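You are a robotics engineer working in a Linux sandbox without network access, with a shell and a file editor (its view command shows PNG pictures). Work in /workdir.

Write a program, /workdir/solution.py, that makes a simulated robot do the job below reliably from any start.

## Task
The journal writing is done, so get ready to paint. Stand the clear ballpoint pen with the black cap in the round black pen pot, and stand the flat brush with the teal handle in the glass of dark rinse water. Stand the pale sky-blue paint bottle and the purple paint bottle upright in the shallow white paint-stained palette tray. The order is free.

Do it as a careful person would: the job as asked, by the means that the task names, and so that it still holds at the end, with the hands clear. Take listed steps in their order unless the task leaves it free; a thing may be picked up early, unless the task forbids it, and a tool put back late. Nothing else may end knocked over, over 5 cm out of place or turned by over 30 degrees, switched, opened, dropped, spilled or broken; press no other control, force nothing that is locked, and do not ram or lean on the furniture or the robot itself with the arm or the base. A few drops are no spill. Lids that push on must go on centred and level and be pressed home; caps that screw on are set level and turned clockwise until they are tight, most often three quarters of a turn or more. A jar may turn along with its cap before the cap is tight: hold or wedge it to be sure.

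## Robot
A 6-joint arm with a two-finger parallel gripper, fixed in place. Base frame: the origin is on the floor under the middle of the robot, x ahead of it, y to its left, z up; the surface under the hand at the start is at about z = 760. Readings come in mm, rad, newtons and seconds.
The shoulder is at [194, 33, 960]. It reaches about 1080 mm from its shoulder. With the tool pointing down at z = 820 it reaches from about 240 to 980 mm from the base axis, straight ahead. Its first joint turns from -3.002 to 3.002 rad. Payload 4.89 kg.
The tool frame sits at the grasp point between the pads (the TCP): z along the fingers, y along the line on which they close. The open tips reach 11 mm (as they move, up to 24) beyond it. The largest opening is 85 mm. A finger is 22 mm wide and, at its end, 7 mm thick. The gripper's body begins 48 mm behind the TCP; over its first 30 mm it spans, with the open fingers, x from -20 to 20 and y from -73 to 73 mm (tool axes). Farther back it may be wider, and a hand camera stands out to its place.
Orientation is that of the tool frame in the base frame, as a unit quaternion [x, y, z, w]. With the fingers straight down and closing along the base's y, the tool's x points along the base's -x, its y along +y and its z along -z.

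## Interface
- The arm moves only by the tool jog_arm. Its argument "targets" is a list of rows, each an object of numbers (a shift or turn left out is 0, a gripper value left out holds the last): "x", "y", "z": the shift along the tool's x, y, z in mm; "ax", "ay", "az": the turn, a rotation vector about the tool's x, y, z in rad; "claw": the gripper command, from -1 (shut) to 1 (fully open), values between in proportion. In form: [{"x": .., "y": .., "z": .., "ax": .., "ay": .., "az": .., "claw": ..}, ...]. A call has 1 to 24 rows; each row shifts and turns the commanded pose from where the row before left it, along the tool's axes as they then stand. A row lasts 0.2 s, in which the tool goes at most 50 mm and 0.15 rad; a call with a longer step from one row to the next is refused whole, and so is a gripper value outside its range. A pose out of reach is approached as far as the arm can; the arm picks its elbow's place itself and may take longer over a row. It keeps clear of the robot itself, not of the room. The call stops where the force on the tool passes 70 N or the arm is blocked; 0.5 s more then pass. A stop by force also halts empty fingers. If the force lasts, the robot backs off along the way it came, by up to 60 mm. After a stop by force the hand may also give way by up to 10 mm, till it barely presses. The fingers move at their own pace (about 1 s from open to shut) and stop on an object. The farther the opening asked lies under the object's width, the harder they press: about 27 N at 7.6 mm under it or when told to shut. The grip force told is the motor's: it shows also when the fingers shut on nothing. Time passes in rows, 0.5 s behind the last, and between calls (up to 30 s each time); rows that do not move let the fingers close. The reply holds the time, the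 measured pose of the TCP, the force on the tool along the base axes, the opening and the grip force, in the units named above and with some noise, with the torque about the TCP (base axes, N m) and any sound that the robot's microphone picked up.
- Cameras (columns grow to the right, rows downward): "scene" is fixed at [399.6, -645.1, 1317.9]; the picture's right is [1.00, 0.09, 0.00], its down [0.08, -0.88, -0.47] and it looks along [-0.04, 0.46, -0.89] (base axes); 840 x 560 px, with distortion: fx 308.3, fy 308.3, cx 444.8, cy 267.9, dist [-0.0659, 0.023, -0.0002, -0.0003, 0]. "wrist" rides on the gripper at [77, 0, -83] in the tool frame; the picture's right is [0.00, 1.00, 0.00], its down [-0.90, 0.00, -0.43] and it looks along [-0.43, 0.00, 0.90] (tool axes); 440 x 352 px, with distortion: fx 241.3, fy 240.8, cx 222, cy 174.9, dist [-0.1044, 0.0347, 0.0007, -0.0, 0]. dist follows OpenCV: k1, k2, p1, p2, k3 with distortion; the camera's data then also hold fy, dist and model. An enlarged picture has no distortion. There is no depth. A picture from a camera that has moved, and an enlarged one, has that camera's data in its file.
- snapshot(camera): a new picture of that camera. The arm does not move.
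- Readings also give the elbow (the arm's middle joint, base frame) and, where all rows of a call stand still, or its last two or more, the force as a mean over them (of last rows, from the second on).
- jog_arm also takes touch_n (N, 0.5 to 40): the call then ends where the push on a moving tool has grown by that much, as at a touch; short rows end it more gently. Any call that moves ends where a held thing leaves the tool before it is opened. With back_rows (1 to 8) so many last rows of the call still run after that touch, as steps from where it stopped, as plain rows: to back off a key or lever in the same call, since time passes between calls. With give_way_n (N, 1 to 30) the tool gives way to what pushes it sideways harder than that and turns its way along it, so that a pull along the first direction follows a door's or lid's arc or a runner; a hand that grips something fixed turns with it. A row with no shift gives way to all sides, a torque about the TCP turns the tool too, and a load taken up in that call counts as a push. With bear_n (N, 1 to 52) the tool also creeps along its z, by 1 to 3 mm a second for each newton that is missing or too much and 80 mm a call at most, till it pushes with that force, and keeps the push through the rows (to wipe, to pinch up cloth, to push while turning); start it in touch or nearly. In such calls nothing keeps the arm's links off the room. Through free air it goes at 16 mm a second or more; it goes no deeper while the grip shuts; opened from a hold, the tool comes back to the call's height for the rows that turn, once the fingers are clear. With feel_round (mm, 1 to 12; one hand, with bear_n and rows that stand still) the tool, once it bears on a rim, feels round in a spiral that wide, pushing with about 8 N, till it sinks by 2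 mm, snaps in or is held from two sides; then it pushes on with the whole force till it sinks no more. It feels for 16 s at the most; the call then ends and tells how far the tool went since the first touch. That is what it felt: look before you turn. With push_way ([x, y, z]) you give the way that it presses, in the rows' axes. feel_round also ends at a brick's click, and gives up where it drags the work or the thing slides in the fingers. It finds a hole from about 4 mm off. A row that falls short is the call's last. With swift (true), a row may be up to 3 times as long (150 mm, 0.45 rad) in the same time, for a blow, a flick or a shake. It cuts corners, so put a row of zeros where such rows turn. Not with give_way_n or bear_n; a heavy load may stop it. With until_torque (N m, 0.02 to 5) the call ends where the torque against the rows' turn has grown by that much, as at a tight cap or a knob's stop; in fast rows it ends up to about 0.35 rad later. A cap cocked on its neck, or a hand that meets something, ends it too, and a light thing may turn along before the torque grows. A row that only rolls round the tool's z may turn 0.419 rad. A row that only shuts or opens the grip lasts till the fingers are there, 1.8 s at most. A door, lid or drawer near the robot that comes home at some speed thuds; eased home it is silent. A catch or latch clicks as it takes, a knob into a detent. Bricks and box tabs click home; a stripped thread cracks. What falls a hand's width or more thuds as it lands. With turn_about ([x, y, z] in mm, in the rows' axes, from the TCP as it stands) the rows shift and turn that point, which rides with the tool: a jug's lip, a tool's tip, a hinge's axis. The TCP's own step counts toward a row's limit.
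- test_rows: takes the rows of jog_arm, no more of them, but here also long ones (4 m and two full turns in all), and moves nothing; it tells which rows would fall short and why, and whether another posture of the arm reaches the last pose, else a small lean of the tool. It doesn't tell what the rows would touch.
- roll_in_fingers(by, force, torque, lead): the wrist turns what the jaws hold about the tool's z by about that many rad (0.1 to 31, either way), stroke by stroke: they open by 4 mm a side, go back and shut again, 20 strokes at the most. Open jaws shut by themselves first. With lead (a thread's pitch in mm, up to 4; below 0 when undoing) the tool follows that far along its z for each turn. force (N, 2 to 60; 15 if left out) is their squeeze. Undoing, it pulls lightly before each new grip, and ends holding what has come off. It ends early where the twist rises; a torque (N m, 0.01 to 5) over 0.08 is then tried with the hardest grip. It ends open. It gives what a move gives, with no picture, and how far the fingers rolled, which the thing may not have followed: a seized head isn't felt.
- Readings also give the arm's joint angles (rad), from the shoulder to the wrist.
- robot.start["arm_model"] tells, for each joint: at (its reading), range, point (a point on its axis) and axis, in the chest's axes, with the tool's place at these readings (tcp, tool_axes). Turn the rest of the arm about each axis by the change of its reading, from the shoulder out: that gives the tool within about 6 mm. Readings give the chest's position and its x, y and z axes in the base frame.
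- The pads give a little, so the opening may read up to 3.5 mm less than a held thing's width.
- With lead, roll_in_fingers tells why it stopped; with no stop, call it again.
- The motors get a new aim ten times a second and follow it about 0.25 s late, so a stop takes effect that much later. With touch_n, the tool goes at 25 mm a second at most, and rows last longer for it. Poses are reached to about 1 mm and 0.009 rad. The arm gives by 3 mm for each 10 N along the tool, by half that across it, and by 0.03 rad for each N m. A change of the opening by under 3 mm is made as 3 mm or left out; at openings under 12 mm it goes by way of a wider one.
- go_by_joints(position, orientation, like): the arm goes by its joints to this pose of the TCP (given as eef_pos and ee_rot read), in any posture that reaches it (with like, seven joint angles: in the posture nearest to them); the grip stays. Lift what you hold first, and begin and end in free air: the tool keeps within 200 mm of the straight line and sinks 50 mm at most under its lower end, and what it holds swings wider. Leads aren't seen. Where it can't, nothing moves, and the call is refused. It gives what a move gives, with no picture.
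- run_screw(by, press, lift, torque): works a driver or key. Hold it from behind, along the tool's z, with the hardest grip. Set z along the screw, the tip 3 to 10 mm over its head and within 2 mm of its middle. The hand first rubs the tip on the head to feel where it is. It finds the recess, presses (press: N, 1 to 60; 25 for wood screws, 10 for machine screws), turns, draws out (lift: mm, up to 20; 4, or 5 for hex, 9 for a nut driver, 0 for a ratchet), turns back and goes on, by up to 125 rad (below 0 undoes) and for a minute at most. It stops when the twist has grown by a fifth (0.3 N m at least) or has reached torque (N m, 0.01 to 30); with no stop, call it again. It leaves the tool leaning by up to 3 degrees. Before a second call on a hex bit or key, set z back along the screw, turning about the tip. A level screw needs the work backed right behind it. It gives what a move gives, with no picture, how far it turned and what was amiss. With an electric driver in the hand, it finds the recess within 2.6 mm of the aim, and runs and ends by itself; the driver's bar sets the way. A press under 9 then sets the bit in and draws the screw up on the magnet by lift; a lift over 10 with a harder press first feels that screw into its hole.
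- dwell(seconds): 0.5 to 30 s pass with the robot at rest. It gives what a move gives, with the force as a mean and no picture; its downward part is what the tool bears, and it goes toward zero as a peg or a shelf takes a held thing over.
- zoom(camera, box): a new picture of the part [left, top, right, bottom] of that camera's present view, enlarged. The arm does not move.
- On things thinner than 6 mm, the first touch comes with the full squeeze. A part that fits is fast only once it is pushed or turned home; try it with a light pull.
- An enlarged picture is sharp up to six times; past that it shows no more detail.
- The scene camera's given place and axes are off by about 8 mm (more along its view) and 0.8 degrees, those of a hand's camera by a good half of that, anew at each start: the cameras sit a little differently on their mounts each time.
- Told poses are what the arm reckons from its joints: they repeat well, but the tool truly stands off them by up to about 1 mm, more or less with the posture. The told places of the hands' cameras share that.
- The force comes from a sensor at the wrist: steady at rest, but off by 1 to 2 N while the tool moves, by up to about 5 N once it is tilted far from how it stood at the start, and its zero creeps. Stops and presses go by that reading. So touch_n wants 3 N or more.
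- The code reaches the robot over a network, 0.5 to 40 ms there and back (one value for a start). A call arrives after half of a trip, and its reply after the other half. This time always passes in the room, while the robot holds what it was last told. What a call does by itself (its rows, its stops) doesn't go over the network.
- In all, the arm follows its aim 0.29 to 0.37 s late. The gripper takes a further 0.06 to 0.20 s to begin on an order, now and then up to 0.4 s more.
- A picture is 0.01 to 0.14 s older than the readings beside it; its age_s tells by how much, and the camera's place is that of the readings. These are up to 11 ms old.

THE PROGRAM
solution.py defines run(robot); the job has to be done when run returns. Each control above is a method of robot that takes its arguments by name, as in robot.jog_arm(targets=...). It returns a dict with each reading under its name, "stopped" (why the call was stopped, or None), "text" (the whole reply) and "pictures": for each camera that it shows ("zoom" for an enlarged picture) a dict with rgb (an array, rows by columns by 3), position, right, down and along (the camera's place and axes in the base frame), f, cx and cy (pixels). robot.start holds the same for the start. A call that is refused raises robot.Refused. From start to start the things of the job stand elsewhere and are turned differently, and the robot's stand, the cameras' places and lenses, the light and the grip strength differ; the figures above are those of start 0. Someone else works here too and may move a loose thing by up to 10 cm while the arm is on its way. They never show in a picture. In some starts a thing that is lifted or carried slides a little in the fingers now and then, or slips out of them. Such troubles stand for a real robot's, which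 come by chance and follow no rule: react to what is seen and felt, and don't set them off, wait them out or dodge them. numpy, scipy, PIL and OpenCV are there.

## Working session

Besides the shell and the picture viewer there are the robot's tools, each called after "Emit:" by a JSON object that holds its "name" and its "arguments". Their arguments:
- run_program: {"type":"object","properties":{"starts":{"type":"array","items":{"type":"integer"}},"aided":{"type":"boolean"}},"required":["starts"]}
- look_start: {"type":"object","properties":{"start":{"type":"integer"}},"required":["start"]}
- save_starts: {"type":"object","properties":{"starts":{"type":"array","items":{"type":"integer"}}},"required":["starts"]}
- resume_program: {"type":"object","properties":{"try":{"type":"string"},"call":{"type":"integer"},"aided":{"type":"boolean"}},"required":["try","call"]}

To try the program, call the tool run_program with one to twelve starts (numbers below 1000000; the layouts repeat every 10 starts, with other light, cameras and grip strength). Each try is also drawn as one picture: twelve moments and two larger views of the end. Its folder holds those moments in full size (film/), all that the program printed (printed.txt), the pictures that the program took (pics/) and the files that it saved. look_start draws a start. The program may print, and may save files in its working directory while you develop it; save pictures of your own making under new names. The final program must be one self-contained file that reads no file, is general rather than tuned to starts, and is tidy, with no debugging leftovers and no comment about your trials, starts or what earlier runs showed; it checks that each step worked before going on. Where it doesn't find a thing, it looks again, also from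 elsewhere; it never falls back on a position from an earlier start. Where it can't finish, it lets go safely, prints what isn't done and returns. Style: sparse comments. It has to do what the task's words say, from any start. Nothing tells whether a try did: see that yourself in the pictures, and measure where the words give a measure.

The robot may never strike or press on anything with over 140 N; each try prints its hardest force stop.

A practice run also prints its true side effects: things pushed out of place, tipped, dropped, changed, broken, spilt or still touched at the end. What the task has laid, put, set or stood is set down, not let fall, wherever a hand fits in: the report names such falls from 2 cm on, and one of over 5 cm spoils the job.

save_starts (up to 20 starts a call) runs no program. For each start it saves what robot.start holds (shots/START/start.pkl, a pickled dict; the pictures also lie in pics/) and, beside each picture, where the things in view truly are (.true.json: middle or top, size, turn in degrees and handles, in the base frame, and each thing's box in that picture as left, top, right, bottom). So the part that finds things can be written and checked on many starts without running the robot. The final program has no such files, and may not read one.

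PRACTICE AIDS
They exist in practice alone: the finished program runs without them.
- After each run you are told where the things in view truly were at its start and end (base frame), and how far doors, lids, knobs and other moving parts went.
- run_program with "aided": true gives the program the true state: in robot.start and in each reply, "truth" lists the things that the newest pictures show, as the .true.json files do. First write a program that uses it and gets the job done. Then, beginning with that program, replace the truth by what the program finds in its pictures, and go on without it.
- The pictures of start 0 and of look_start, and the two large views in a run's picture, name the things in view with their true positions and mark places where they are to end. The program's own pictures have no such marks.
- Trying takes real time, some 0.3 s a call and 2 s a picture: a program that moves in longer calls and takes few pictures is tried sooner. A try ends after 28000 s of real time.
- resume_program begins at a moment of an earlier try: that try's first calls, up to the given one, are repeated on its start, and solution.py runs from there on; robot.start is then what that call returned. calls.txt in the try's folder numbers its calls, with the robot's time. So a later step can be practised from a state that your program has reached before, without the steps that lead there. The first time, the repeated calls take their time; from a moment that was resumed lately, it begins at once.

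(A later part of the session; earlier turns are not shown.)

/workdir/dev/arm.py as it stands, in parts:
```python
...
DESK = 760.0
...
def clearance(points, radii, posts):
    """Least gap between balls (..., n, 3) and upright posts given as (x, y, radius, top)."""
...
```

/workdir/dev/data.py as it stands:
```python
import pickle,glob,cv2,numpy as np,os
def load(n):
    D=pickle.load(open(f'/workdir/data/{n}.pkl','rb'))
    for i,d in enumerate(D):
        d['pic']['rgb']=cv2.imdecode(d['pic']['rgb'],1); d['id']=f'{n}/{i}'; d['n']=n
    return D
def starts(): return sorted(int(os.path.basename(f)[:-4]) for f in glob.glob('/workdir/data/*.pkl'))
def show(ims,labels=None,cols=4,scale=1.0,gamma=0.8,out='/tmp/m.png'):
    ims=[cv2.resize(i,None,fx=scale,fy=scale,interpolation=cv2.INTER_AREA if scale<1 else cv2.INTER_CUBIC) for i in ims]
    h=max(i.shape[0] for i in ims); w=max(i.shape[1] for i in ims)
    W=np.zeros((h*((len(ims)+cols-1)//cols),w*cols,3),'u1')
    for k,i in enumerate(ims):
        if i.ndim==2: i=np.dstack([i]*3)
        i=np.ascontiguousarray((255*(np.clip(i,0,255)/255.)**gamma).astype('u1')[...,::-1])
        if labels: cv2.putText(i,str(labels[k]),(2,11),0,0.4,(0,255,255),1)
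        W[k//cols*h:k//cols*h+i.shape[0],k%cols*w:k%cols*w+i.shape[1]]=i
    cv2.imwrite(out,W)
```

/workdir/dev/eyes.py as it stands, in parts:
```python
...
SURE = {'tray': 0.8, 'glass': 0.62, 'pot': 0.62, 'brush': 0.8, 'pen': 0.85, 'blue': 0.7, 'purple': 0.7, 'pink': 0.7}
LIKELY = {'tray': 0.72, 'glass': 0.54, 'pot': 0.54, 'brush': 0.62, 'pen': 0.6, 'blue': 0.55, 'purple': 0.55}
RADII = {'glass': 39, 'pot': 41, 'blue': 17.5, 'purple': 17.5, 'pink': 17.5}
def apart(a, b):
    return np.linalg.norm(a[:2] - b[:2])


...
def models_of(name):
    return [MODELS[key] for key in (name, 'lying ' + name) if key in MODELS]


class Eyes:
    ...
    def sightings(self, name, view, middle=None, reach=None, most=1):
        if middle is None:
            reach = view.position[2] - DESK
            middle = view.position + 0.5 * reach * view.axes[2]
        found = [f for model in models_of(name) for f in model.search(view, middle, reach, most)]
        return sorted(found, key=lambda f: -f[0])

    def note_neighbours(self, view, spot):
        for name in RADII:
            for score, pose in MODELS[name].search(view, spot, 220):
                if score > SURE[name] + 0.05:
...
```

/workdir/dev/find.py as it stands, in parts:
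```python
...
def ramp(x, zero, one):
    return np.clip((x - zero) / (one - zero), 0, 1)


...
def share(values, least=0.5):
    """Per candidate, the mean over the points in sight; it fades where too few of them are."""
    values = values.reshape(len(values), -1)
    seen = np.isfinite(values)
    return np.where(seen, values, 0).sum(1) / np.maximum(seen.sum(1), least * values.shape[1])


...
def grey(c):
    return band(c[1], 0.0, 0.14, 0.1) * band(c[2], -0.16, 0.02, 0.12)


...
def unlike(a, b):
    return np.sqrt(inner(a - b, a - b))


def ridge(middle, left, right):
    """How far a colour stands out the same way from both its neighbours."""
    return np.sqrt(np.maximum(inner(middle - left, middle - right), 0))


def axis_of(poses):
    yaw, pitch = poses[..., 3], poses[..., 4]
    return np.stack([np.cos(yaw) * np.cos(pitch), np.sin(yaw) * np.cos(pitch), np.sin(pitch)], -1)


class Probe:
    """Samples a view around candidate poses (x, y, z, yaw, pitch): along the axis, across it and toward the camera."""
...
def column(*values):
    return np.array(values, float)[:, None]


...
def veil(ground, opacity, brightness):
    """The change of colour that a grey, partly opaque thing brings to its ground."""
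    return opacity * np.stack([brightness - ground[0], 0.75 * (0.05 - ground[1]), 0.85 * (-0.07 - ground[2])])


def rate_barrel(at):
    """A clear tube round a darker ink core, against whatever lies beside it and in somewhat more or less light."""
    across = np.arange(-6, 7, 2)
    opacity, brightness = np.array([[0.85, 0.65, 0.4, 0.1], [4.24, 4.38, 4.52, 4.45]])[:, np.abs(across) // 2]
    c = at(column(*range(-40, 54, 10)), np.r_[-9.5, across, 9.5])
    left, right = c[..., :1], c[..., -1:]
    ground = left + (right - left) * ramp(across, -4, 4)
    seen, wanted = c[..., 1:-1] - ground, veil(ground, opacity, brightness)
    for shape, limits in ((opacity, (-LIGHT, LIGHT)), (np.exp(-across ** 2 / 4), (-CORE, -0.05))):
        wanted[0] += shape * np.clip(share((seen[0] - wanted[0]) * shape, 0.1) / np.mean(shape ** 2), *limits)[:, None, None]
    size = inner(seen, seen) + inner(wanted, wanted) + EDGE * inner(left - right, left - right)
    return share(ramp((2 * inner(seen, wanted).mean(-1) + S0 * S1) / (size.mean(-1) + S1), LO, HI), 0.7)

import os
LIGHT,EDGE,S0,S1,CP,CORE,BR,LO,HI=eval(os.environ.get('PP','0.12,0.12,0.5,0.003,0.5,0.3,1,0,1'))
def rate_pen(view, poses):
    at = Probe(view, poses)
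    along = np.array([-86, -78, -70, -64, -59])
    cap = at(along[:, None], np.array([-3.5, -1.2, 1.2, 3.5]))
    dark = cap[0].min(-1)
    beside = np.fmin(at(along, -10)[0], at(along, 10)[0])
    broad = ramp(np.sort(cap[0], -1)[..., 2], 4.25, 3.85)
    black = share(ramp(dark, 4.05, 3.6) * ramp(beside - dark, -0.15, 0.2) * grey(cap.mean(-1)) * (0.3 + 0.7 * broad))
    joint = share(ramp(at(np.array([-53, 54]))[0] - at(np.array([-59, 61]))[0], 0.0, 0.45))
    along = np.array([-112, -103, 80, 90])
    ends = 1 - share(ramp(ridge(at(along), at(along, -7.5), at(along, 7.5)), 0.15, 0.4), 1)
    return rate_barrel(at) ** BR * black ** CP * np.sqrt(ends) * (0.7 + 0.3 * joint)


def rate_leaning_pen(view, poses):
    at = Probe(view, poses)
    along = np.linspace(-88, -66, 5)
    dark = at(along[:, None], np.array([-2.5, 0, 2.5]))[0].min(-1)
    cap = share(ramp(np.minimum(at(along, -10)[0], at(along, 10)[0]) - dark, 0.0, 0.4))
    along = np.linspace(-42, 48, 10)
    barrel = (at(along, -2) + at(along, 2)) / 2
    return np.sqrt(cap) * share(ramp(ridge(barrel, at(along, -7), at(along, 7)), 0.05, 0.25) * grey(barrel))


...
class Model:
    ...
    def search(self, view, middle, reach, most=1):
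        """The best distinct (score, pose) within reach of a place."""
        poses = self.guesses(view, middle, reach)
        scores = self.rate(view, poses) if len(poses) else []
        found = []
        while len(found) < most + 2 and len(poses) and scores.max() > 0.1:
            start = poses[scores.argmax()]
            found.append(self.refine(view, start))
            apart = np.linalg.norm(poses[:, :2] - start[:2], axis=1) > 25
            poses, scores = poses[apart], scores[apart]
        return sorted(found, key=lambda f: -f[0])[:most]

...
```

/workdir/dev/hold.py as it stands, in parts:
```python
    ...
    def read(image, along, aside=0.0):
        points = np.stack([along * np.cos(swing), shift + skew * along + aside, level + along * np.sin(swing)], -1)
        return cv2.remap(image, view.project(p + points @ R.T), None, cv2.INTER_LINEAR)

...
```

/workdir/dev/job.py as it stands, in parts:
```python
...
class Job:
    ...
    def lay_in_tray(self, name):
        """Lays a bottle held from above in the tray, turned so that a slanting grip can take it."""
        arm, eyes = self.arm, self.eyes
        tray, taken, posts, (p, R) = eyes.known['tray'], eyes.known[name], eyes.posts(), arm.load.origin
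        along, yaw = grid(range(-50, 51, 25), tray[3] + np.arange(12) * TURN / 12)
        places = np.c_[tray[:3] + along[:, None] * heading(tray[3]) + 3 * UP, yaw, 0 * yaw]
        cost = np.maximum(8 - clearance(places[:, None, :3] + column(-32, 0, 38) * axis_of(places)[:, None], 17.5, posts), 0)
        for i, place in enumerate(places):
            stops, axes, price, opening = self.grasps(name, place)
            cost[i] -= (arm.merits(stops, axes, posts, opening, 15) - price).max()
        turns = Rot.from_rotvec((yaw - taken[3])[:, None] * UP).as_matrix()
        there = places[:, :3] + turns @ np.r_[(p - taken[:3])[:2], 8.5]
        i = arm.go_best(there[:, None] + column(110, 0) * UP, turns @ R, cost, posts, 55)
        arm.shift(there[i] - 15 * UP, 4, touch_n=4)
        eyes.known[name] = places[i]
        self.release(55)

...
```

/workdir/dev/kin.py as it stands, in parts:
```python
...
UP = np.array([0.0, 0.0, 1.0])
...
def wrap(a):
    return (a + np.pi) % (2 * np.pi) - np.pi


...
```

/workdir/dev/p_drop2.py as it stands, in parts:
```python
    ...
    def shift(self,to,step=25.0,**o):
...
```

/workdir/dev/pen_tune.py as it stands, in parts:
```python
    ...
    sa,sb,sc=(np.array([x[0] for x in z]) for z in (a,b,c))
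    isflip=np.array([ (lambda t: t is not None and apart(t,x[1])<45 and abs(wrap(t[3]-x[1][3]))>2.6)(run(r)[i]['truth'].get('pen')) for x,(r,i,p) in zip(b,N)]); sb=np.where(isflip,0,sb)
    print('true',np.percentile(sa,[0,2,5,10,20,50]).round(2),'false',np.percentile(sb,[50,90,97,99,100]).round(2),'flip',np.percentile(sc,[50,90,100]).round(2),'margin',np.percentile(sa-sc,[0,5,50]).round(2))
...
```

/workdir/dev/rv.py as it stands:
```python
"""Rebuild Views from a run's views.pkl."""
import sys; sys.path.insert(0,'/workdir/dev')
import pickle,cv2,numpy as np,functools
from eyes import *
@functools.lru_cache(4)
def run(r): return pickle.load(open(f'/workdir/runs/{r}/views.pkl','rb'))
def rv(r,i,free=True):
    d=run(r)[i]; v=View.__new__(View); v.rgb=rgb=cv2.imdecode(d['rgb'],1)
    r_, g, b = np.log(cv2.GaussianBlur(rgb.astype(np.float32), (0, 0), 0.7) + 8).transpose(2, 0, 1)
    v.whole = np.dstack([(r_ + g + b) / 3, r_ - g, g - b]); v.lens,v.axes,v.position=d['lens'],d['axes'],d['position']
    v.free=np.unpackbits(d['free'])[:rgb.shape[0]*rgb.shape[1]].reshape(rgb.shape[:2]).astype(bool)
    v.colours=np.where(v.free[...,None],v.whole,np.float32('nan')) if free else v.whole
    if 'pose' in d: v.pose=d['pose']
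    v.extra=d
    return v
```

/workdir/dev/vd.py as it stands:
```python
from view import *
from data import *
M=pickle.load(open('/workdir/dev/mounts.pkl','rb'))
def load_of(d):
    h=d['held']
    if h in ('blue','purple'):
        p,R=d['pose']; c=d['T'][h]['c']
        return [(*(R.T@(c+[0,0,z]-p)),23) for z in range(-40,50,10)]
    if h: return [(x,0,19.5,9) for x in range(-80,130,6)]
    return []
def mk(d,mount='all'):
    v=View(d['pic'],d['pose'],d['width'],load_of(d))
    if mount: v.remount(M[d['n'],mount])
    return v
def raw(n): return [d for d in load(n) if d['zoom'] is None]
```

View /tmp/m.png

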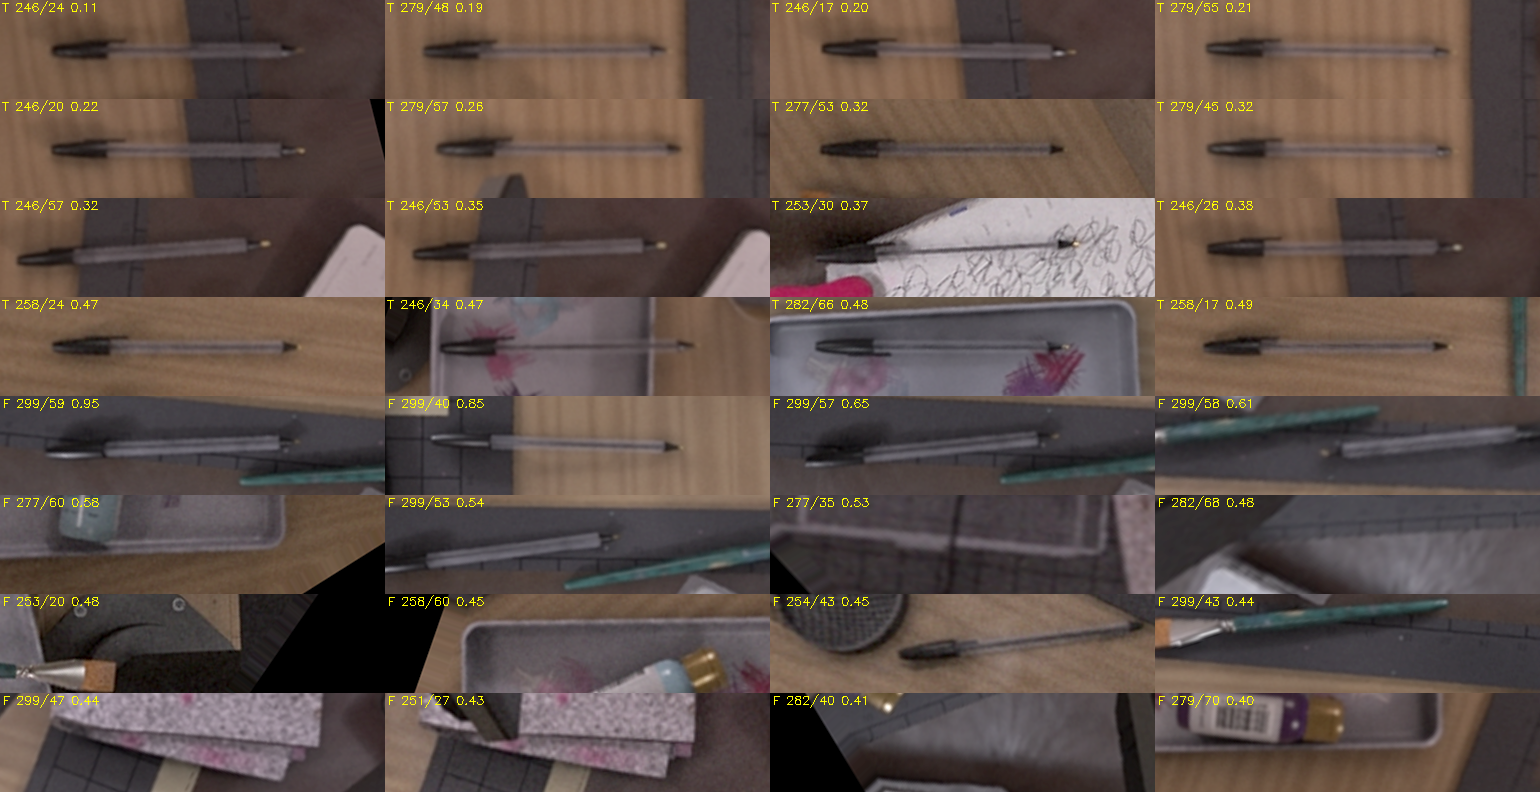

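```bash
cd /workdir/dev; python - <<'E'
s=open('/workdir/dev/find.py').read()
s=s.replace('''ramp(beside - dark, -0.15, 0.2) * grey(cap.mean(-1)) * (0.3''','''ramp(beside - dark, -0.2, 0.15) * ramp(np.hypot(*cap[1:].mean(-1)), 0.4, 0.27) * (0.3''')
open('/workdir/dev/find.py','w').write(s)
s=open('pen_tune.py').read()
s=s.replace("apart(t,x[1])<45 and abs(wrap(t[3]-x[1][3]))>2.6","apart(t,x[1])<60 and abs(np.sin(t[3]-x[1][3]))<.3")
open('pen_tune.py','w').write(s)
E
export OMP_NUM_THREADS=1 OPENBLAS_NUM_THREADS=1
for p in 0.12,0.12,0.5,0.003,0.5,0.3,1,0,1 0.12,0.12,0.5,0.003,0.7,0.3,0.7,0.2,0.95  0.12,0.06,0.5,0.003,0.7,0.3,0.7,0.4,0.95 0.12,0.12,0.7,0.006,0.7,0.3,0.7,0.3,0.9; do echo $p; PP=$p python pen_tune.py; done
PP=0.12,0.1,0.7,0.006,0.7,0.3,0.7,0.3,0.9 N=16 python ev3.py pen
```

```text
0.12,0.12,0.5,0.003,0.5,0.3,1,0,1
true [0.47 0.51 0.56 0.62 0.73 0.93] false [0.3  0.45 0.5  0.61 0.68] flip [0.32 0.64 0.88] margin [0.09 0.2  0.54]
err [-0.2  0.1 -0.5] [[1.2, 3.8, 4.9], [0.6, 1.9, 2.3], [0.9, 2.5, 2.9]]
0.12,0.12,0.5,0.003,0.7,0.3,0.7,0.2,0.95
true [0.49 0.54 0.6  0.67 0.79 0.96] false [0.27 0.46 0.52 0.64 0.73] flip [0.23 0.62 0.89] margin [0.11 0.25 0.64]
err [-0.3  0.1 -0.4] [[1.1, 3.8, 4.9], [0.6, 1.9, 2.2], [0.8, 2.5, 3.3]]
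0.12,0.06,0.5,0.003,0.7,0.3,0.7,0.4,0.95
true [0.41 0.48 0.53 0.63 0.76 0.95] false [0.25 0.45 0.51 0.64 0.73] flip [0.24 0.59 0.88] margin [0.12 0.26 0.64]
err [-0.3  0.1 -0.5] [[1.2, 3.7, 4.7], [0.6, 1.9, 2.4], [0.8, 2.5, 3.0]]
0.12,0.12,0.7,0.006,0.7,0.3,0.7,0.3,0.9
true [0.48 0.54 0.6  0.67 0.8  0.98] false [0.24 0.47 0.51 0.66 0.73] flip [0.24 0.62 0.9 ] margin [0.1  0.24 0.63]
err [-0.3  0.  -0.4] [[1.1, 3.6, 5.0], [0.6, 1.9, 2.3], [0.9, 2.6, 3.2]]
== pen 278 views 1.04 s
  near 96 scores [0.   0.56 0.6  0.68 0.81 0.98] err [[1.1, 3.6, 4.9], [0.6, 1.8, 2.3], [0.9, 2.5, 3.3]]
  far 59 scores [0.   0.51 0.59 0.64 0.76 0.94] err [[1.0, 5.3, 12.8], [1.0, 4.0, 8.8], [0.8, 3.2, 7.3]]
  false [0.49 0.62 0.69 0.73 0.9 ]
```

View /tmp/m.png

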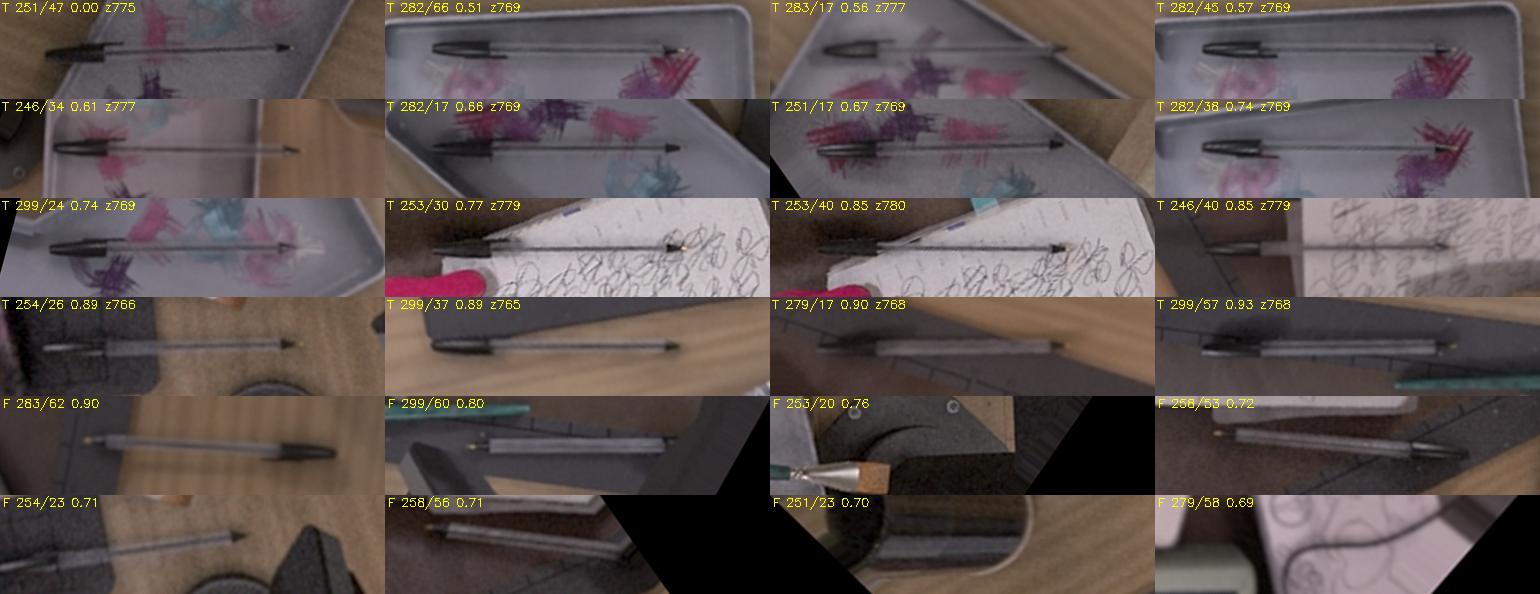

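```bash
cd /workdir/dev; python - <<'E'
s=open('/workdir/dev/find.py').read()
a=s.index('def rate_barrel('); b=s.index('def rate_leaning_pen')
new='''def rate_barrel(at):
    """A clear tube round a darker ink core, against whatever lies beside it and in somewhat more or less light."""
    across = np.arange(-6, 7, 2)
    opacity, brightness = np.array([[0.85, 0.65, 0.4, 0.1], [4.24, 4.38, 4.52, 4.45]])[:, np.abs(across) // 2]
    c = at(column(*range(-40, 54, 10)), np.r_[-9.5, across, 9.5])
    left, right = c[..., :1], c[..., -1:]
    ground = left + (right - left) * ramp(across, -4, 4)
    seen, wanted = c[..., 1:-1] - ground, veil(ground, opacity, brightness)
    for shape, limits in ((opacity, (-0.12, 0.12)), (np.exp(-across ** 2 / 4), (-0.3, -0.05))):
        wanted[0] += shape * np.clip(share((seen[0] - wanted[0]) * shape, 0.1) / np.mean(shape ** 2), *limits)[:, None, None]
    size = dot(seen, seen) + dot(wanted, wanted) + 0.1 * unlike(left, right) ** 2
    return share(ramp((2 * dot(seen, wanted).mean(-1) + 0.004) / (size.mean(-1) + 0.006), 0.3, 0.92), 0.7)


def rate_pen(view, poses):
    at = Probe(view, poses)
    along = np.array([-86, -78, -70, -64, -59])
    cap = at(along[:, None], np.array([-3.5, -1.2, 1.2, 3.5]))
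    darkest, _, third, _ = np.moveaxis(np.sort(cap[0], -1), -1, 0)
    beside = np.fmin(at(along, -10)[0], at(along, 10)[0])
    black = ramp(darkest, 4.05, 3.6) * ramp(beside - darkest, -0.2, 0.15) * ramp(np.hypot(*cap[1:].mean(-1)), 0.4, 0.27)
    black = share(black * (0.3 + 0.7 * ramp(third, 4.25, 3.85)))
    joints = share(ramp(at(np.array([-53, 54]))[0] - at(np.array([-59, 61]))[0], 0.0, 0.45))
    along = np.array([-112, -103, 80, 90])
    ends = 1 - share(ramp(ridge(at(along), at(along, -7.5), at(along, 7.5)), 0.15, 0.4), 1)
    return (rate_barrel(at) * black * ends) ** 0.7 * (0.7 + 0.3 * joints)


'''
s=s[:a]+new+s[b:]
import re
s=re.sub(r'\binner\(',r'dot(',s)
s=s.replace('''            apart = np.linalg.norm(poses[:, :2] - start[:2], axis=1) > 25
            poses, scores = poses[apart], scores[apart]''','''            other = (np.linalg.norm(poses[:, :2] - start[:2], axis=1) > 25) | (np.cos(poses[:, 3] - start[3]) < -0.9)
            poses, scores = poses[other], scores[other]''')
open('/workdir/dev/find.py','w').write(s)
E
grep -n "def dot" -A2 find.py; grep -n "def pen_hint" -A5 find.py; sed -n 1,60p ev.py
export OMP_NUM_THREADS=1 OPENBLAS_NUM_THREADS=1; N=12 python ev3.py brush,blue,purple
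```

```text
49:def dot(a, b):
50-    return a[0] * b[0] + 9 * (a[1] * b[1] + a[2] * b[2])
51-
257:def pen_hint(c):
258-    ground = sum(flanks(c, 3)) / 2
259-    seen, wanted = c - ground, veil(ground, 0.8, 4.2)
260-    return blur(2 * dot(seen, wanted) / (dot(seen, seen) + dot(wanted, wanted) + 0.01), 33, 1)
261-
262-
import sys,time; sys.path.insert(0,'/workdir/dev')
from vd import *
from find import *
from collections import defaultdict
import multiprocessing as mp
cv2.setNumThreads(1)
KEY={'tray':'palette tray','glass':'rinse glass','pot':'pen pot','brush':'flat brush','pen':'ballpoint pen'}
def truth(name,T):
    k=KEY.get(name,name.replace('lying ',''))
    if k not in T: return None
    t=T[k]; c=t['c']; yaw=None
    if name=='pen':
        if 'pen cap' not in T or c[2]>800: return None
        u=c-T['pen cap']['c']; yaw=np.arctan2(u[1],u[0])
    if name=='brush':
        if c[2]>800: return None
        yaw=t['yaw']
    if name=='tray': yaw=t['yaw']
    if name in PAINTS and (t['tilt']>20 or c[2]>820): return None
    if name.startswith('lying'):
        if t['tilt']<60 or 'lid' not in t: return None
        u=t['lid']-c; yaw=np.arctan2(u[1],u[0])
    return c,yaw
def one(a):
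    n,name,tags=a; D=raw(n); out=[]; m=MODELS[name]
    for d in D:
        if not any(d['tag'].startswith(t) for t in tags): continue
        v=mk(d,'survey' if d['tag']=='survey0' else 'all'); t0=time.time()
        mid=v.position+v.axes[2]*(v.position[2]-780)/max(-v.axes[2,2],.7)*[.5,.5,1]
        F=m.search(v,mid,1.0*(v.position[2]-740)+40,3); dt=time.time()-t0
        tr=truth(name,d['T']); vis=0; hit=None; fp=(0,None)
        if tr and d['held']!=KEY.get(name,name):
            c,yaw=tr; ext={'pen':85,'brush':90,'tray':100}.get(name,15 if name in PAINTS else 35); u=heading(yaw or 0); w=np.cross(UP,u)*{'tray':55,'pot':35,'glass':35}.get(name,2)
            P=np.array([c*[1,1,0]+[0,0,m.height]+s*ext*u+k*w for s in np.linspace(-1,1,7) for k in(-1,1)])
            vis=np.isfinite(v.sample(P[None])[0]).mean()
        for s,p in F:
            if tr and np.linalg.norm(p[:2]-tr[0][:2])<(25 if name in('pen','brush','tray') else 18):
                if hit is None:
                    e=p[:2]-tr[0][:2]; dy=0
                    if tr[1] is not None:
                        u=heading(tr[1])[:2]; e=np.array([e@u,e@[-u[1],u[0]]]); dy=wrap(p[3]-tr[1])
                        if name=='tray': dy=wrap(2*dy)/2
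                    hit=(s,e,np.degrees(dy),p)
            elif s>fp[0]: fp=(s,p)
        dist=np.linalg.norm(v.position-tr[0]) if tr else 0
        out.append(dict(id=d['id'],tag=d['tag'],vis=vis,hit=hit,fp=fp,dt=dt,dist=dist,tr=tr))
    return out
def crop(id,p,name):
    n,i=map(int,id.split('/')); d=load(n)[i]; v=mk(d); px=v.project(np.array([[p[0],p[1],MODELS[name].height]]))[0]
    im=v.rgb.copy(); cv2.circle(im,tuple(px.round().astype(int).tolist()),2,(0,255,0),-1)
    if len(p)>3 and MODELS[name].turns>0:
        q=v.project(np.array([p[:3]+60*heading(p[3])]))[0]; cv2.circle(im,tuple(q.round().astype(int).tolist()),2,(255,0,0),-1)
    return cv2.getRectSubPix(im,(220,220),tuple(map(float,px)))
if __name__=='__main__':
    tags=sys.argv[2].split(',') if len(sys.argv)>2 else ['survey','look']
    ims=[];L=[]
    for name in sys.argv[1].split(','):
        with mp.Pool(2) as P: R=sum(P.map(one,[(n,name,tags) for n in starts()]),[])
        pickle.dump(R,open(f'/tmp/ev_{name}.pkl','wb'))
        print('==',name,len(R),'views, mean time',np.mean([r['dt'] for r in R]).round(2))
== brush 278 views 0.28 s
  near 108 scores [0.67 0.73 0.76 0.81 0.83 0.9 ] err [[1.8, 5.2, 12.4], [1.1, 3.2, 12.1], [0.6, 1.9, 3.1]]
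  far 31 scores [0.   0.36 0.64 0.69 0.73 0.86] err [[1.9, 5.8, 6.1], [0.9, 7.8, 14.8], [0.3, 1.5, 1.7]]
  false [0.   0.75 0.77 0.8  0.83]
== blue 278 views 0.15 s
  near 89 scores [0.58 0.63 0.68 0.72 0.79 0.9 ] err [[1.0, 3.2, 10.4], [0.8, 2.5, 5.4], [0.9, 2.5, 3.8]]
  far 41 scores [0.   0.   0.   0.49 0.61 0.77] err [[2.9, 6.3, 6.7], [0.7, 3.5, 3.9], [0.9, 3.5, 7.9]]
  false [0.28 0.43 0.49 0.62 0.69]
== purple 278 views 0.13 s
  near 22 scores [0.62 0.63 0.64 0.69 0.74 0.8 ] err [[1.1, 2.7, 3.2], [1.0, 1.9, 4.1], [0.6, 4.1, 4.8]]
  far 12 scores [0.47 0.48 0.48 0.49 0.57 0.72] err [[2.5, 6.4, 7.2], [1.8, 7.0, 7.2], [1.1, 5.6, 8.0]]
  false [0.   0.38 0.49 0.53 0.55]
```

View /tmp/m.png

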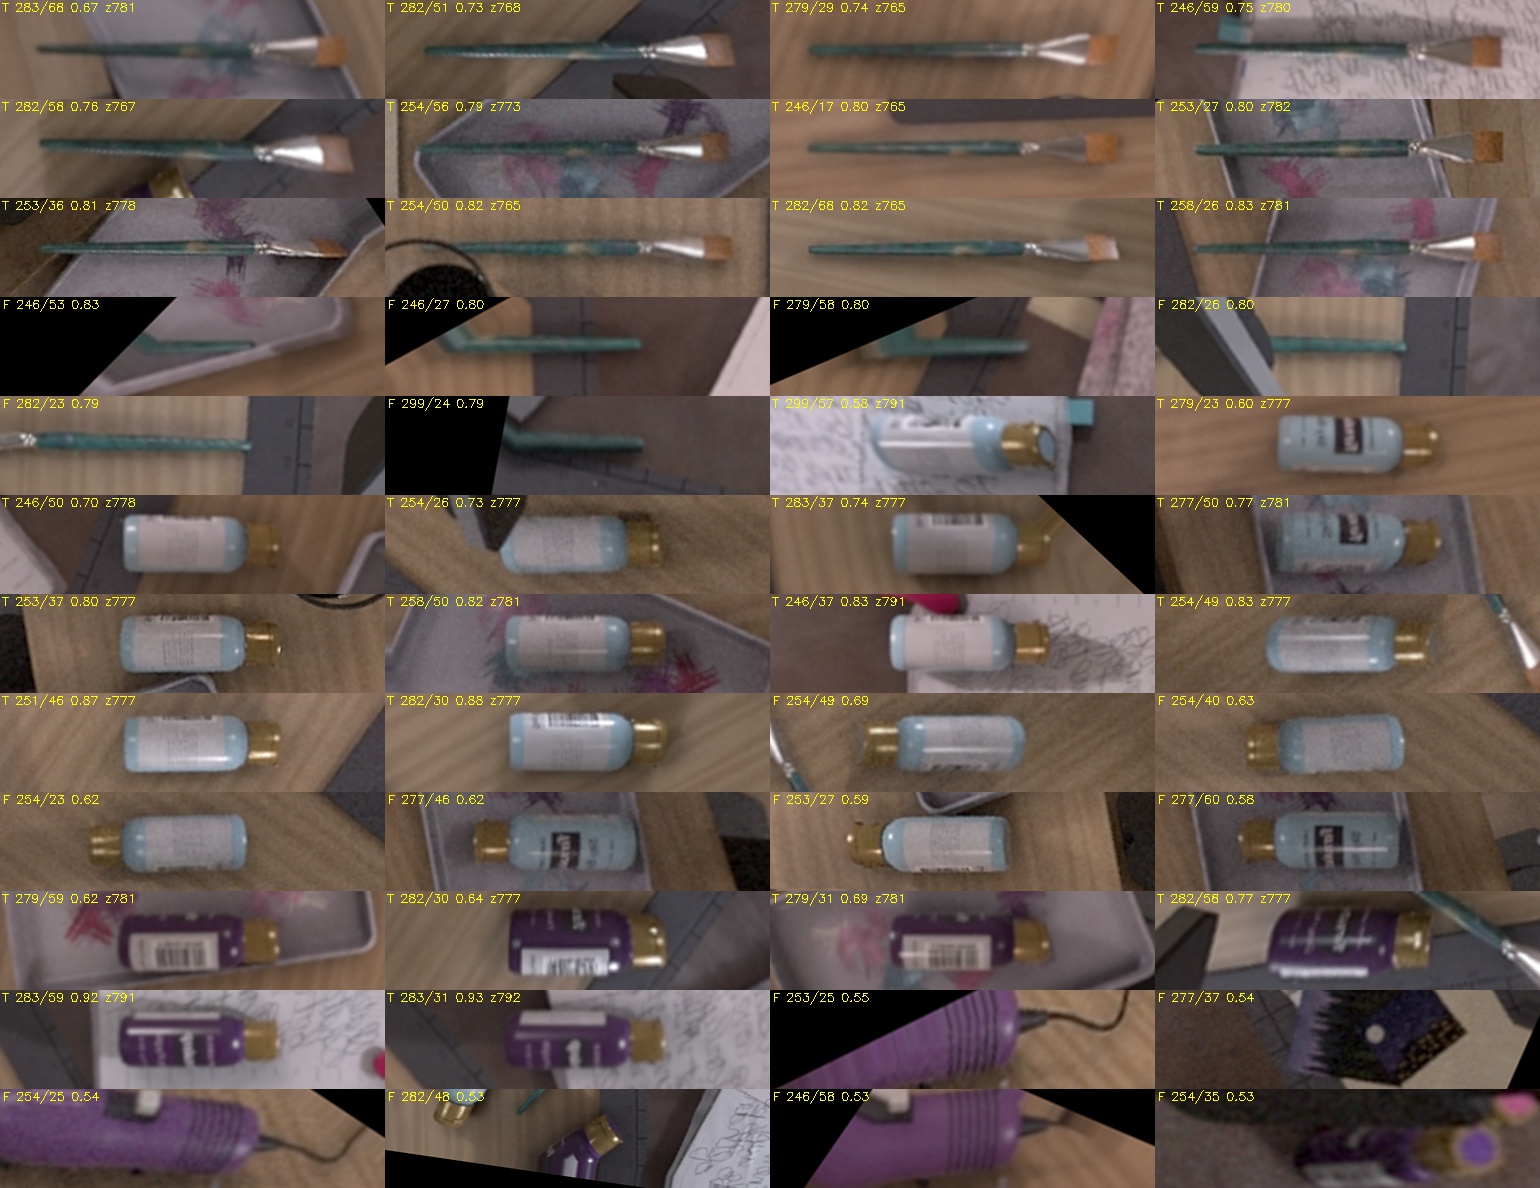

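```bash
cd /workdir/dev; export OMP_NUM_THREADS=1 OPENBLAS_NUM_THREADS=1; N=4 python ev3.py pen; python - <<'E'
import pickle,numpy as np
for n in ('pen','brush','blue','purple'):
    R=[r for r in pickle.load(open(f'/tmp/ev3_{n}.pkl','rb')) if r['near']]
    m=sorted([(round((r['hit'][0] if r['hit'] else 0)-r['fp'][0],2),r['r'][-3:],r['i']) for r in R])
    print(n,m[:8])
E
sed -n 60,90p ev.py; timeout 400 python ev.py pen look
```

```text
== pen 278 views 1.1 s
  near 96 scores [0.   0.54 0.58 0.66 0.79 0.97] err [[1.1, 3.6, 4.9], [0.6, 1.8, 2.3], [0.9, 2.5, 3.3]]
  far 59 scores [0.   0.49 0.57 0.63 0.74 0.94] err [[1.1, 5.3, 12.9], [0.9, 3.9, 8.8], [0.8, 3.2, 7.3]]
  false [0.48 0.63 0.71 0.79 0.9 ]
pen [(-0.48, '251', 47), (0.1, '283', 62), (0.15, '283', 66), (0.16, '246', 34), (0.16, '283', 17), (0.17, '282', 62), (0.18, '251', 40), (0.18, '282', 17)]
brush [(0.06, '283', 65), (0.08, '299', 60), (0.09, '258', 20), (0.1, '254', 26), (0.12, '254', 20), (0.13, '246', 59), (0.14, '246', 56), (0.15, '246', 24)]
blue [(0.13, '299', 57), (0.14, '254', 49), (0.22, '279', 41), (0.23, '253', 27), (0.23, '279', 30), (0.24, '254', 40), (0.24, '279', 23), (0.24, '299', 53)]
purple [(0.23, '279', 59), (0.26, '282', 30), (0.26, '282', 57), (0.32, '282', 31), (0.33, '282', 26), (0.33, '282', 54), (0.34, '282', 59), (0.36, '282', 42)]
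        print('==',name,len(R),'views, mean time',np.mean([r['dt'] for r in R]).round(2))
        V=[r for r in R if r['vis']>=(0.9 if len(sys.argv)<4 else float(sys.argv[3]))]
        for lab,S in (('near',[r for r in V if r['dist']<380]),('far',[r for r in V if r['dist']>=380])):
            if not S: continue
            H=[r['hit'] for r in S if r['hit']]
            print(' ',lab,len(S),'scores',np.percentile([r['hit'][0] if r['hit'] else 0 for r in S],[0,5,20,50,100]).round(2),'err',*([np.percentile([abs(h[1][k]) for h in H],[50,95,100]).round(1) for k in (0,1)]+[np.percentile([abs(h[2]) for h in H],[50,95,100]).round(1)] if H else []))
        print('  false',np.percentile([r['fp'][0] for r in R],[50,90,97,100]).round(2))
        for r in sorted(V,key=lambda r:(r['hit'][0] if r['hit'] else 0)+(r['dist']>380)*.2)[:8]:
            ims.append(crop(r['id'],r['hit'][3] if r['hit'] else r['tr'][0],name)); L.append(f"T {r['id']} {r['hit'][0] if r['hit'] else 0:.2f} d{r['dist']:.0f}")
        for r in sorted(R,key=lambda r:-r['fp'][0])[:8]:
            if r['fp'][1] is not None: ims.append(crop(r['id'],r['fp'][1],name)); L.append(f"F {r['id']} {r['fp'][0]:.2f}")
    show(ims,L,8,1,0.7)
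== pen 180 views, mean time 1.42
  near 42 scores [0.63 0.75 0.84 0.95 1.  ] err [1.2 3.7 5.5] [0.6 1.9 2.4] [2.3 3.9 4.7]
  far 4 scores [0.   0.12 0.5  0.86 0.94] err [2.1 4.4 4.6] [0.3 1.5 1.6] [1.3 2.4 2.6]
  false [0.48 0.66 0.78 0.91]
```

View /tmp/m.png

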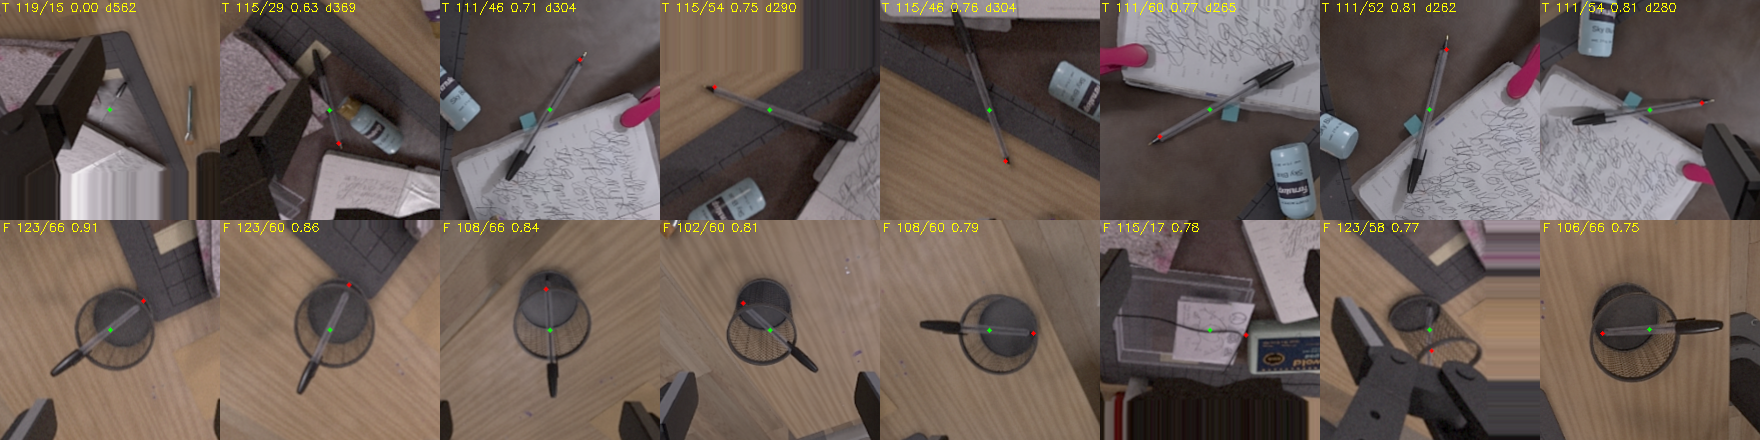

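```bash
cd /workdir/dev; python - <<'E'
s=open('/workdir/dev/find.py').read()
s=s.replace('''    return share(ramp((2 * dot(seen, wanted).mean(-1) + 0.004) / (size.mean(-1) + 0.006), 0.3, 0.92), 0.7)
''','''    match = (2 * dot(seen, wanted).mean(-1) + 0.004) / (size.mean(-1) + 0.006)
    return share(ramp(match, 0.3, 0.92) * ramp(c[0, ..., 3:6].min(-1), 3.65, 3.9), 0.7)
''')
open('/workdir/dev/find.py','w').write(s)
s=open('ev.py').read()
s=s.replace("            elif s>fp[0]: fp=(s,p)","            elif s>fp[0] and not(name=='pen' and 'ballpoint pen' in d['T'] and np.linalg.norm(p[:2]-d['T']['ballpoint pen']['c'][:2])<70): fp=(s,p)")
open('ev.py','w').write(s)
E
export OMP_NUM_THREADS=1 OPENBLAS_NUM_THREADS=1; python pen_tune.py add;  timeout 560 python ev.py pen look,survey
```

```text
true [0.49 0.54 0.59 0.66 0.79 0.97] false [0.31 0.58 0.63 0.66 0.67] flip [0.23 0.59 0.9 ] margin [0.1  0.27 0.64]
err [-0.3  0.  -0.4] [[1.1, 3.7, 4.8], [0.6, 1.9, 2.3], [0.9, 2.5, 3.3]]
== pen 348 views, mean time 1.6
  near 42 scores [0.53 0.71 0.83 0.95 1.  ] err [1.2 3.7 4.6] [0.6 1.9 2.4] [2.3 3.8 4.8]
  far 31 scores [0.   0.78 0.89 0.94 1.  ] err [1.3 4.  4.7] [ 1.6  4.4 10.4] [2.2 3.6 4. ]
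  false [0.44 0.63 0.71 0.84]
```

View /tmp/m.png

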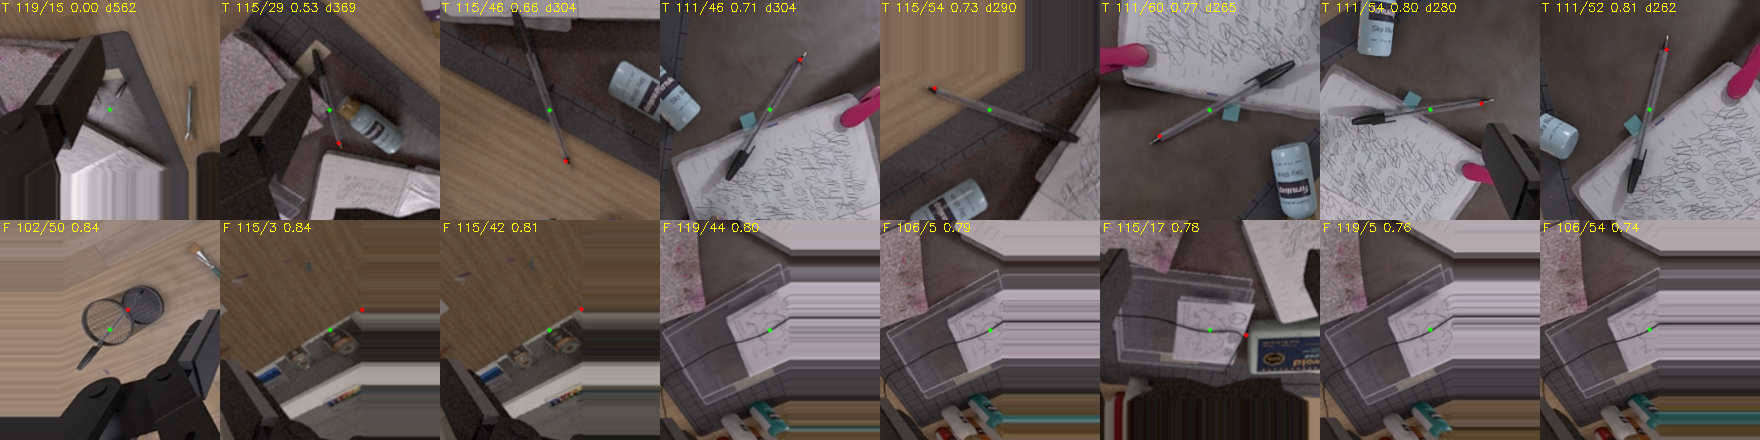

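```bash
cd /workdir/dev; python - <<'E'
s=open('find.py').read()
s=s.replace('''    match = (2 * dot(seen, wanted).mean(-1) + 0.004) / (size.mean(-1) + 0.006)
    return share(ramp(match, 0.3, 0.92) * ramp(c[0, ..., 3:6].min(-1), 3.65, 3.9), 0.7)
''','''    return share(ramp((2 * dot(seen, wanted).mean(-1) + 0.004) / (size.mean(-1) + 0.006), 0.3, 0.92), 0.7)
''')
open('find.py','w').write(s)

s=open('eyes.py').read()
s=s.replace('''        found = [f for model in models_of(name) for f in model.search(view, middle, reach, most)]
        return sorted(found, key=lambda f: -f[0])
''','''        found = [f for model in models_of(name) for f in model.search(view, middle, reach, most)]
        cups = [(*self.known[cup][:2], 30, DESK + 80) for cup in ('pot', 'glass') if cup in self.known and name == 'pen']
        # Seen from above, a pen that leans in a cup looks like one that lies across it.
        found = [f for f in found if clearance(f[1][:3] + column(0, 30, 60) * axis_of(f[1]), 0, cups) > 0]
        return sorted(found, key=lambda f: -f[0])
''')
s=s.replace("'blue': 0.55, 'purple': 0.55}","'blue': 0.57, 'purple': 0.57}")
open('eyes.py','w').write(s)

s=open('job.py').read()
s=s.replace("arm.shift(there[i] - 15 * UP, 4, touch_n=4)","arm.shift(there[i] + 22 * UP, 5, touch_n=4) and arm.shift(there[i] - 15 * UP, 2, touch_n=4)")
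open('job.py','w').write(s)
E
cat p_drop.py p_drop2.py harness.py
```

```text
"""Practice only: lets the load fall at a random point of its way, to exercise the recovery."""
import numpy as np
def patch(ns,S,robot,chance='0.7',salt='0'):
    rng=np.random.default_rng(int(abs(np.sum(robot.start['pictures']['scene']['position']))*10)+int(robot.start['pictures']['scene']['rgb'].sum())+int(salt))
    plan={n:int(rng.integers(4,44)) for n in ('blue','purple','brush','pen') if rng.random()<float(chance)}
    S['say']('PLAN',plan)
    A=ns['Arm']; g=A.follow
    def follow(self,poses,width=None,**o):
        n=self.load and self.load.name
        if n in plan and not o and width is None and len(poses)>1:
            if plan[n]<len(poses):
                k=plan.pop(n); load,self.load=self.load,None; w=self.width
                if k>3: g(self,poses[:k-3])
                g(self,poses[max(k-3,0):k+1],w+30)
                S['say']('FORCED DROP',n,self.p.round())
                self.load=load
                return g(self,[(self.p,self.R)],0)
            plan[n]-=len(poses)
        return g(self,poses,width,**o)
    A.follow=follow
"""Practice only: lets each load fall right over its home."""
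import numpy as np
def patch(ns,S,robot,*a):
    rng=np.random.default_rng(int(abs(robot.start['pictures']['wrist']['f'])*1000))
    plan={'blue':float(rng.uniform(30,110)),'purple':float(rng.uniform(30,110)),'brush':float(rng.uniform(-5,45)),'pen':float(rng.uniform(-5,45))}
    S['say']('PLAN',plan)
    A=ns['Arm']; g=A.shift
    def shift(self,to,step=25.0,**o):
        n=self.load and self.load.name
        if n in plan and o.get('touch_n') and step==5:
            h=plan.pop(n); load,self.load=self.load,None
            if n in ('blue','purple'): g(self,to+(h-28)*ns['UP'])
            else: g(self,to+(h-15)*ns['UP'],5)
            self.stay(self.width+30); S['say']('FORCED DROP',n,round(h))
            g(self,self.p-50*self.R[:,2])
            raise ns['Dropped'](f'the {n} was let go')
        return g(self,to,step,**o)
    A.shift=shift
"""Development harness: logs what the program does, and keeps its pictures."""
import numpy as np, pickle, cv2, time, traceback
def install(ns):
    f=open('log.txt','w'); t0=time.time(); S={'n':0,'data':[]}
    def say(*a): print(*a,file=f,flush=True)
    def fmt(v):
        if isinstance(v,np.ndarray): return str((np.r_[v[:3].round(1),np.degrees(v[3:]).round(1)] if v.shape==(5,) else v.round(1)).tolist()) if v.size<7 else '..'
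        if isinstance(v,(tuple,list)): return '('+' '.join(fmt(x) for x in v[:4])+')'
        if isinstance(v,(float,np.floating)): return f'{v:.2f}'
        if isinstance(v,(str,int,bool,np.bool_,type(None))): return str(v)
        return '_'
    def trace(cls,name,pre=False):
        g=getattr(cls,name)
        def h(self,*a,**k):
            if pre: say('>>',name,fmt(a))
            try: r=g(self,*a,**k)
            except Exception as e: say('  !!',name,fmt(a),repr(e)); raise
            say('  ',name,fmt(a),'->',fmt(r)); return r
        setattr(cls,name,h)
    A,E,J=ns['Arm'],ns['Eyes'],ns['Job']
    for n in ('examine','locate'): trace(E,n)
    for n in ('pick','stand_bottle','stand_stick','is_home','put_back','lay_in_tray','set_anew'): trace(J,n,True)
    g=A.follow
    def follow(self,poses,width=None,**o):
        try: return g(self,poses,width,**o)
        finally:
            r=self.reply
            if len(poses)>1 or width is not None or r['stopped']:
                say(f"      t={r['t']:.1f} p={np.round(r['eef_pos'],1).tolist()} a={np.degrees(ns['angles_of'](self.R)[:2]).round().tolist()} w={r['width']} g={r['gripper_force']} F={r['contact_force']} {(r['stopped'] or '').replace('the force on the tool changed by as much as was asked','TOUCH').split('; the commanded')[0]} {r.get('sound','')}")
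            if 'truth' in r: S['truth']=r['truth']
    A.follow=follow
    gs=E.shoot
    def shoot(self):
        v=gs(self); S['n']+=1; say(f"      #{S['n']-1} real {time.time()-t0:.0f}s",self.mount.correction[:3].round(1) if len(self.mount.marks)<23 and S['n']<24 else '')
        S['data'].append(dict(rgb=cv2.imencode('.png',v.rgb)[1],lens=v.lens,axes=v.axes,position=v.position,free=np.packbits(v.free),pose=v.pose,told=v.told,width=self.arm.width,load=self.arm.load and tuple(self.arm.load),note=S.get('note'),truth=S.get('truth'))); return v
    E.shoot=shoot
    gr=ns['Model'].refine
    gf=E.follow_up
    def fu(self,name,least,*a):
        out=[]
        def refine(m,v,p): r=gr(m,v,p); out.append(r); return r
        ns['Model'].refine=refine
        try: r=gf(self,name,least,*a)
        finally: ns['Model'].refine=gr
        say('   follow_up',name,fmt(out[-1]) if out else '','ok' if r is not None else 'LOST'); return r
    E.follow_up=fu
    trace(E,'rate_again')
    gfh=ns['find_hold']
    def fh(v,n,g): r=gfh(v,n,g); say('   hold',n,round(g),r[0].round(),round(np.degrees(np.arctan2(-r[1][2],-r[1][0])))); return r
    ns['find_hold']=fh
    for n,st in list(ns['STICKS'].items()):
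        def rl(v,p,g=st.rate_leaning):
            r=g(v,p); S['lean']=S.get('lean',[])[-2:]+[r]
            say('   leaning',round(float(r.max()),2),'with last',round(float(np.minimum(r,S['lean'][-2]).max()),2) if len(S['lean'])>1 and len(r)==len(S['lean'][-2]) else ''); return r
        ns['STICKS'][n]=st._replace(rate_leaning=rl)
    S['say']=say
    return S
def go(ns,run,robot,opts):
    S=install(ns)
    if opts:
        import importlib; importlib.import_module(opts[0]).patch(ns,S,robot,*opts[1:])
    try: run(robot)
    finally: pickle.dump(S['data'],open('views.pkl','wb'))
```

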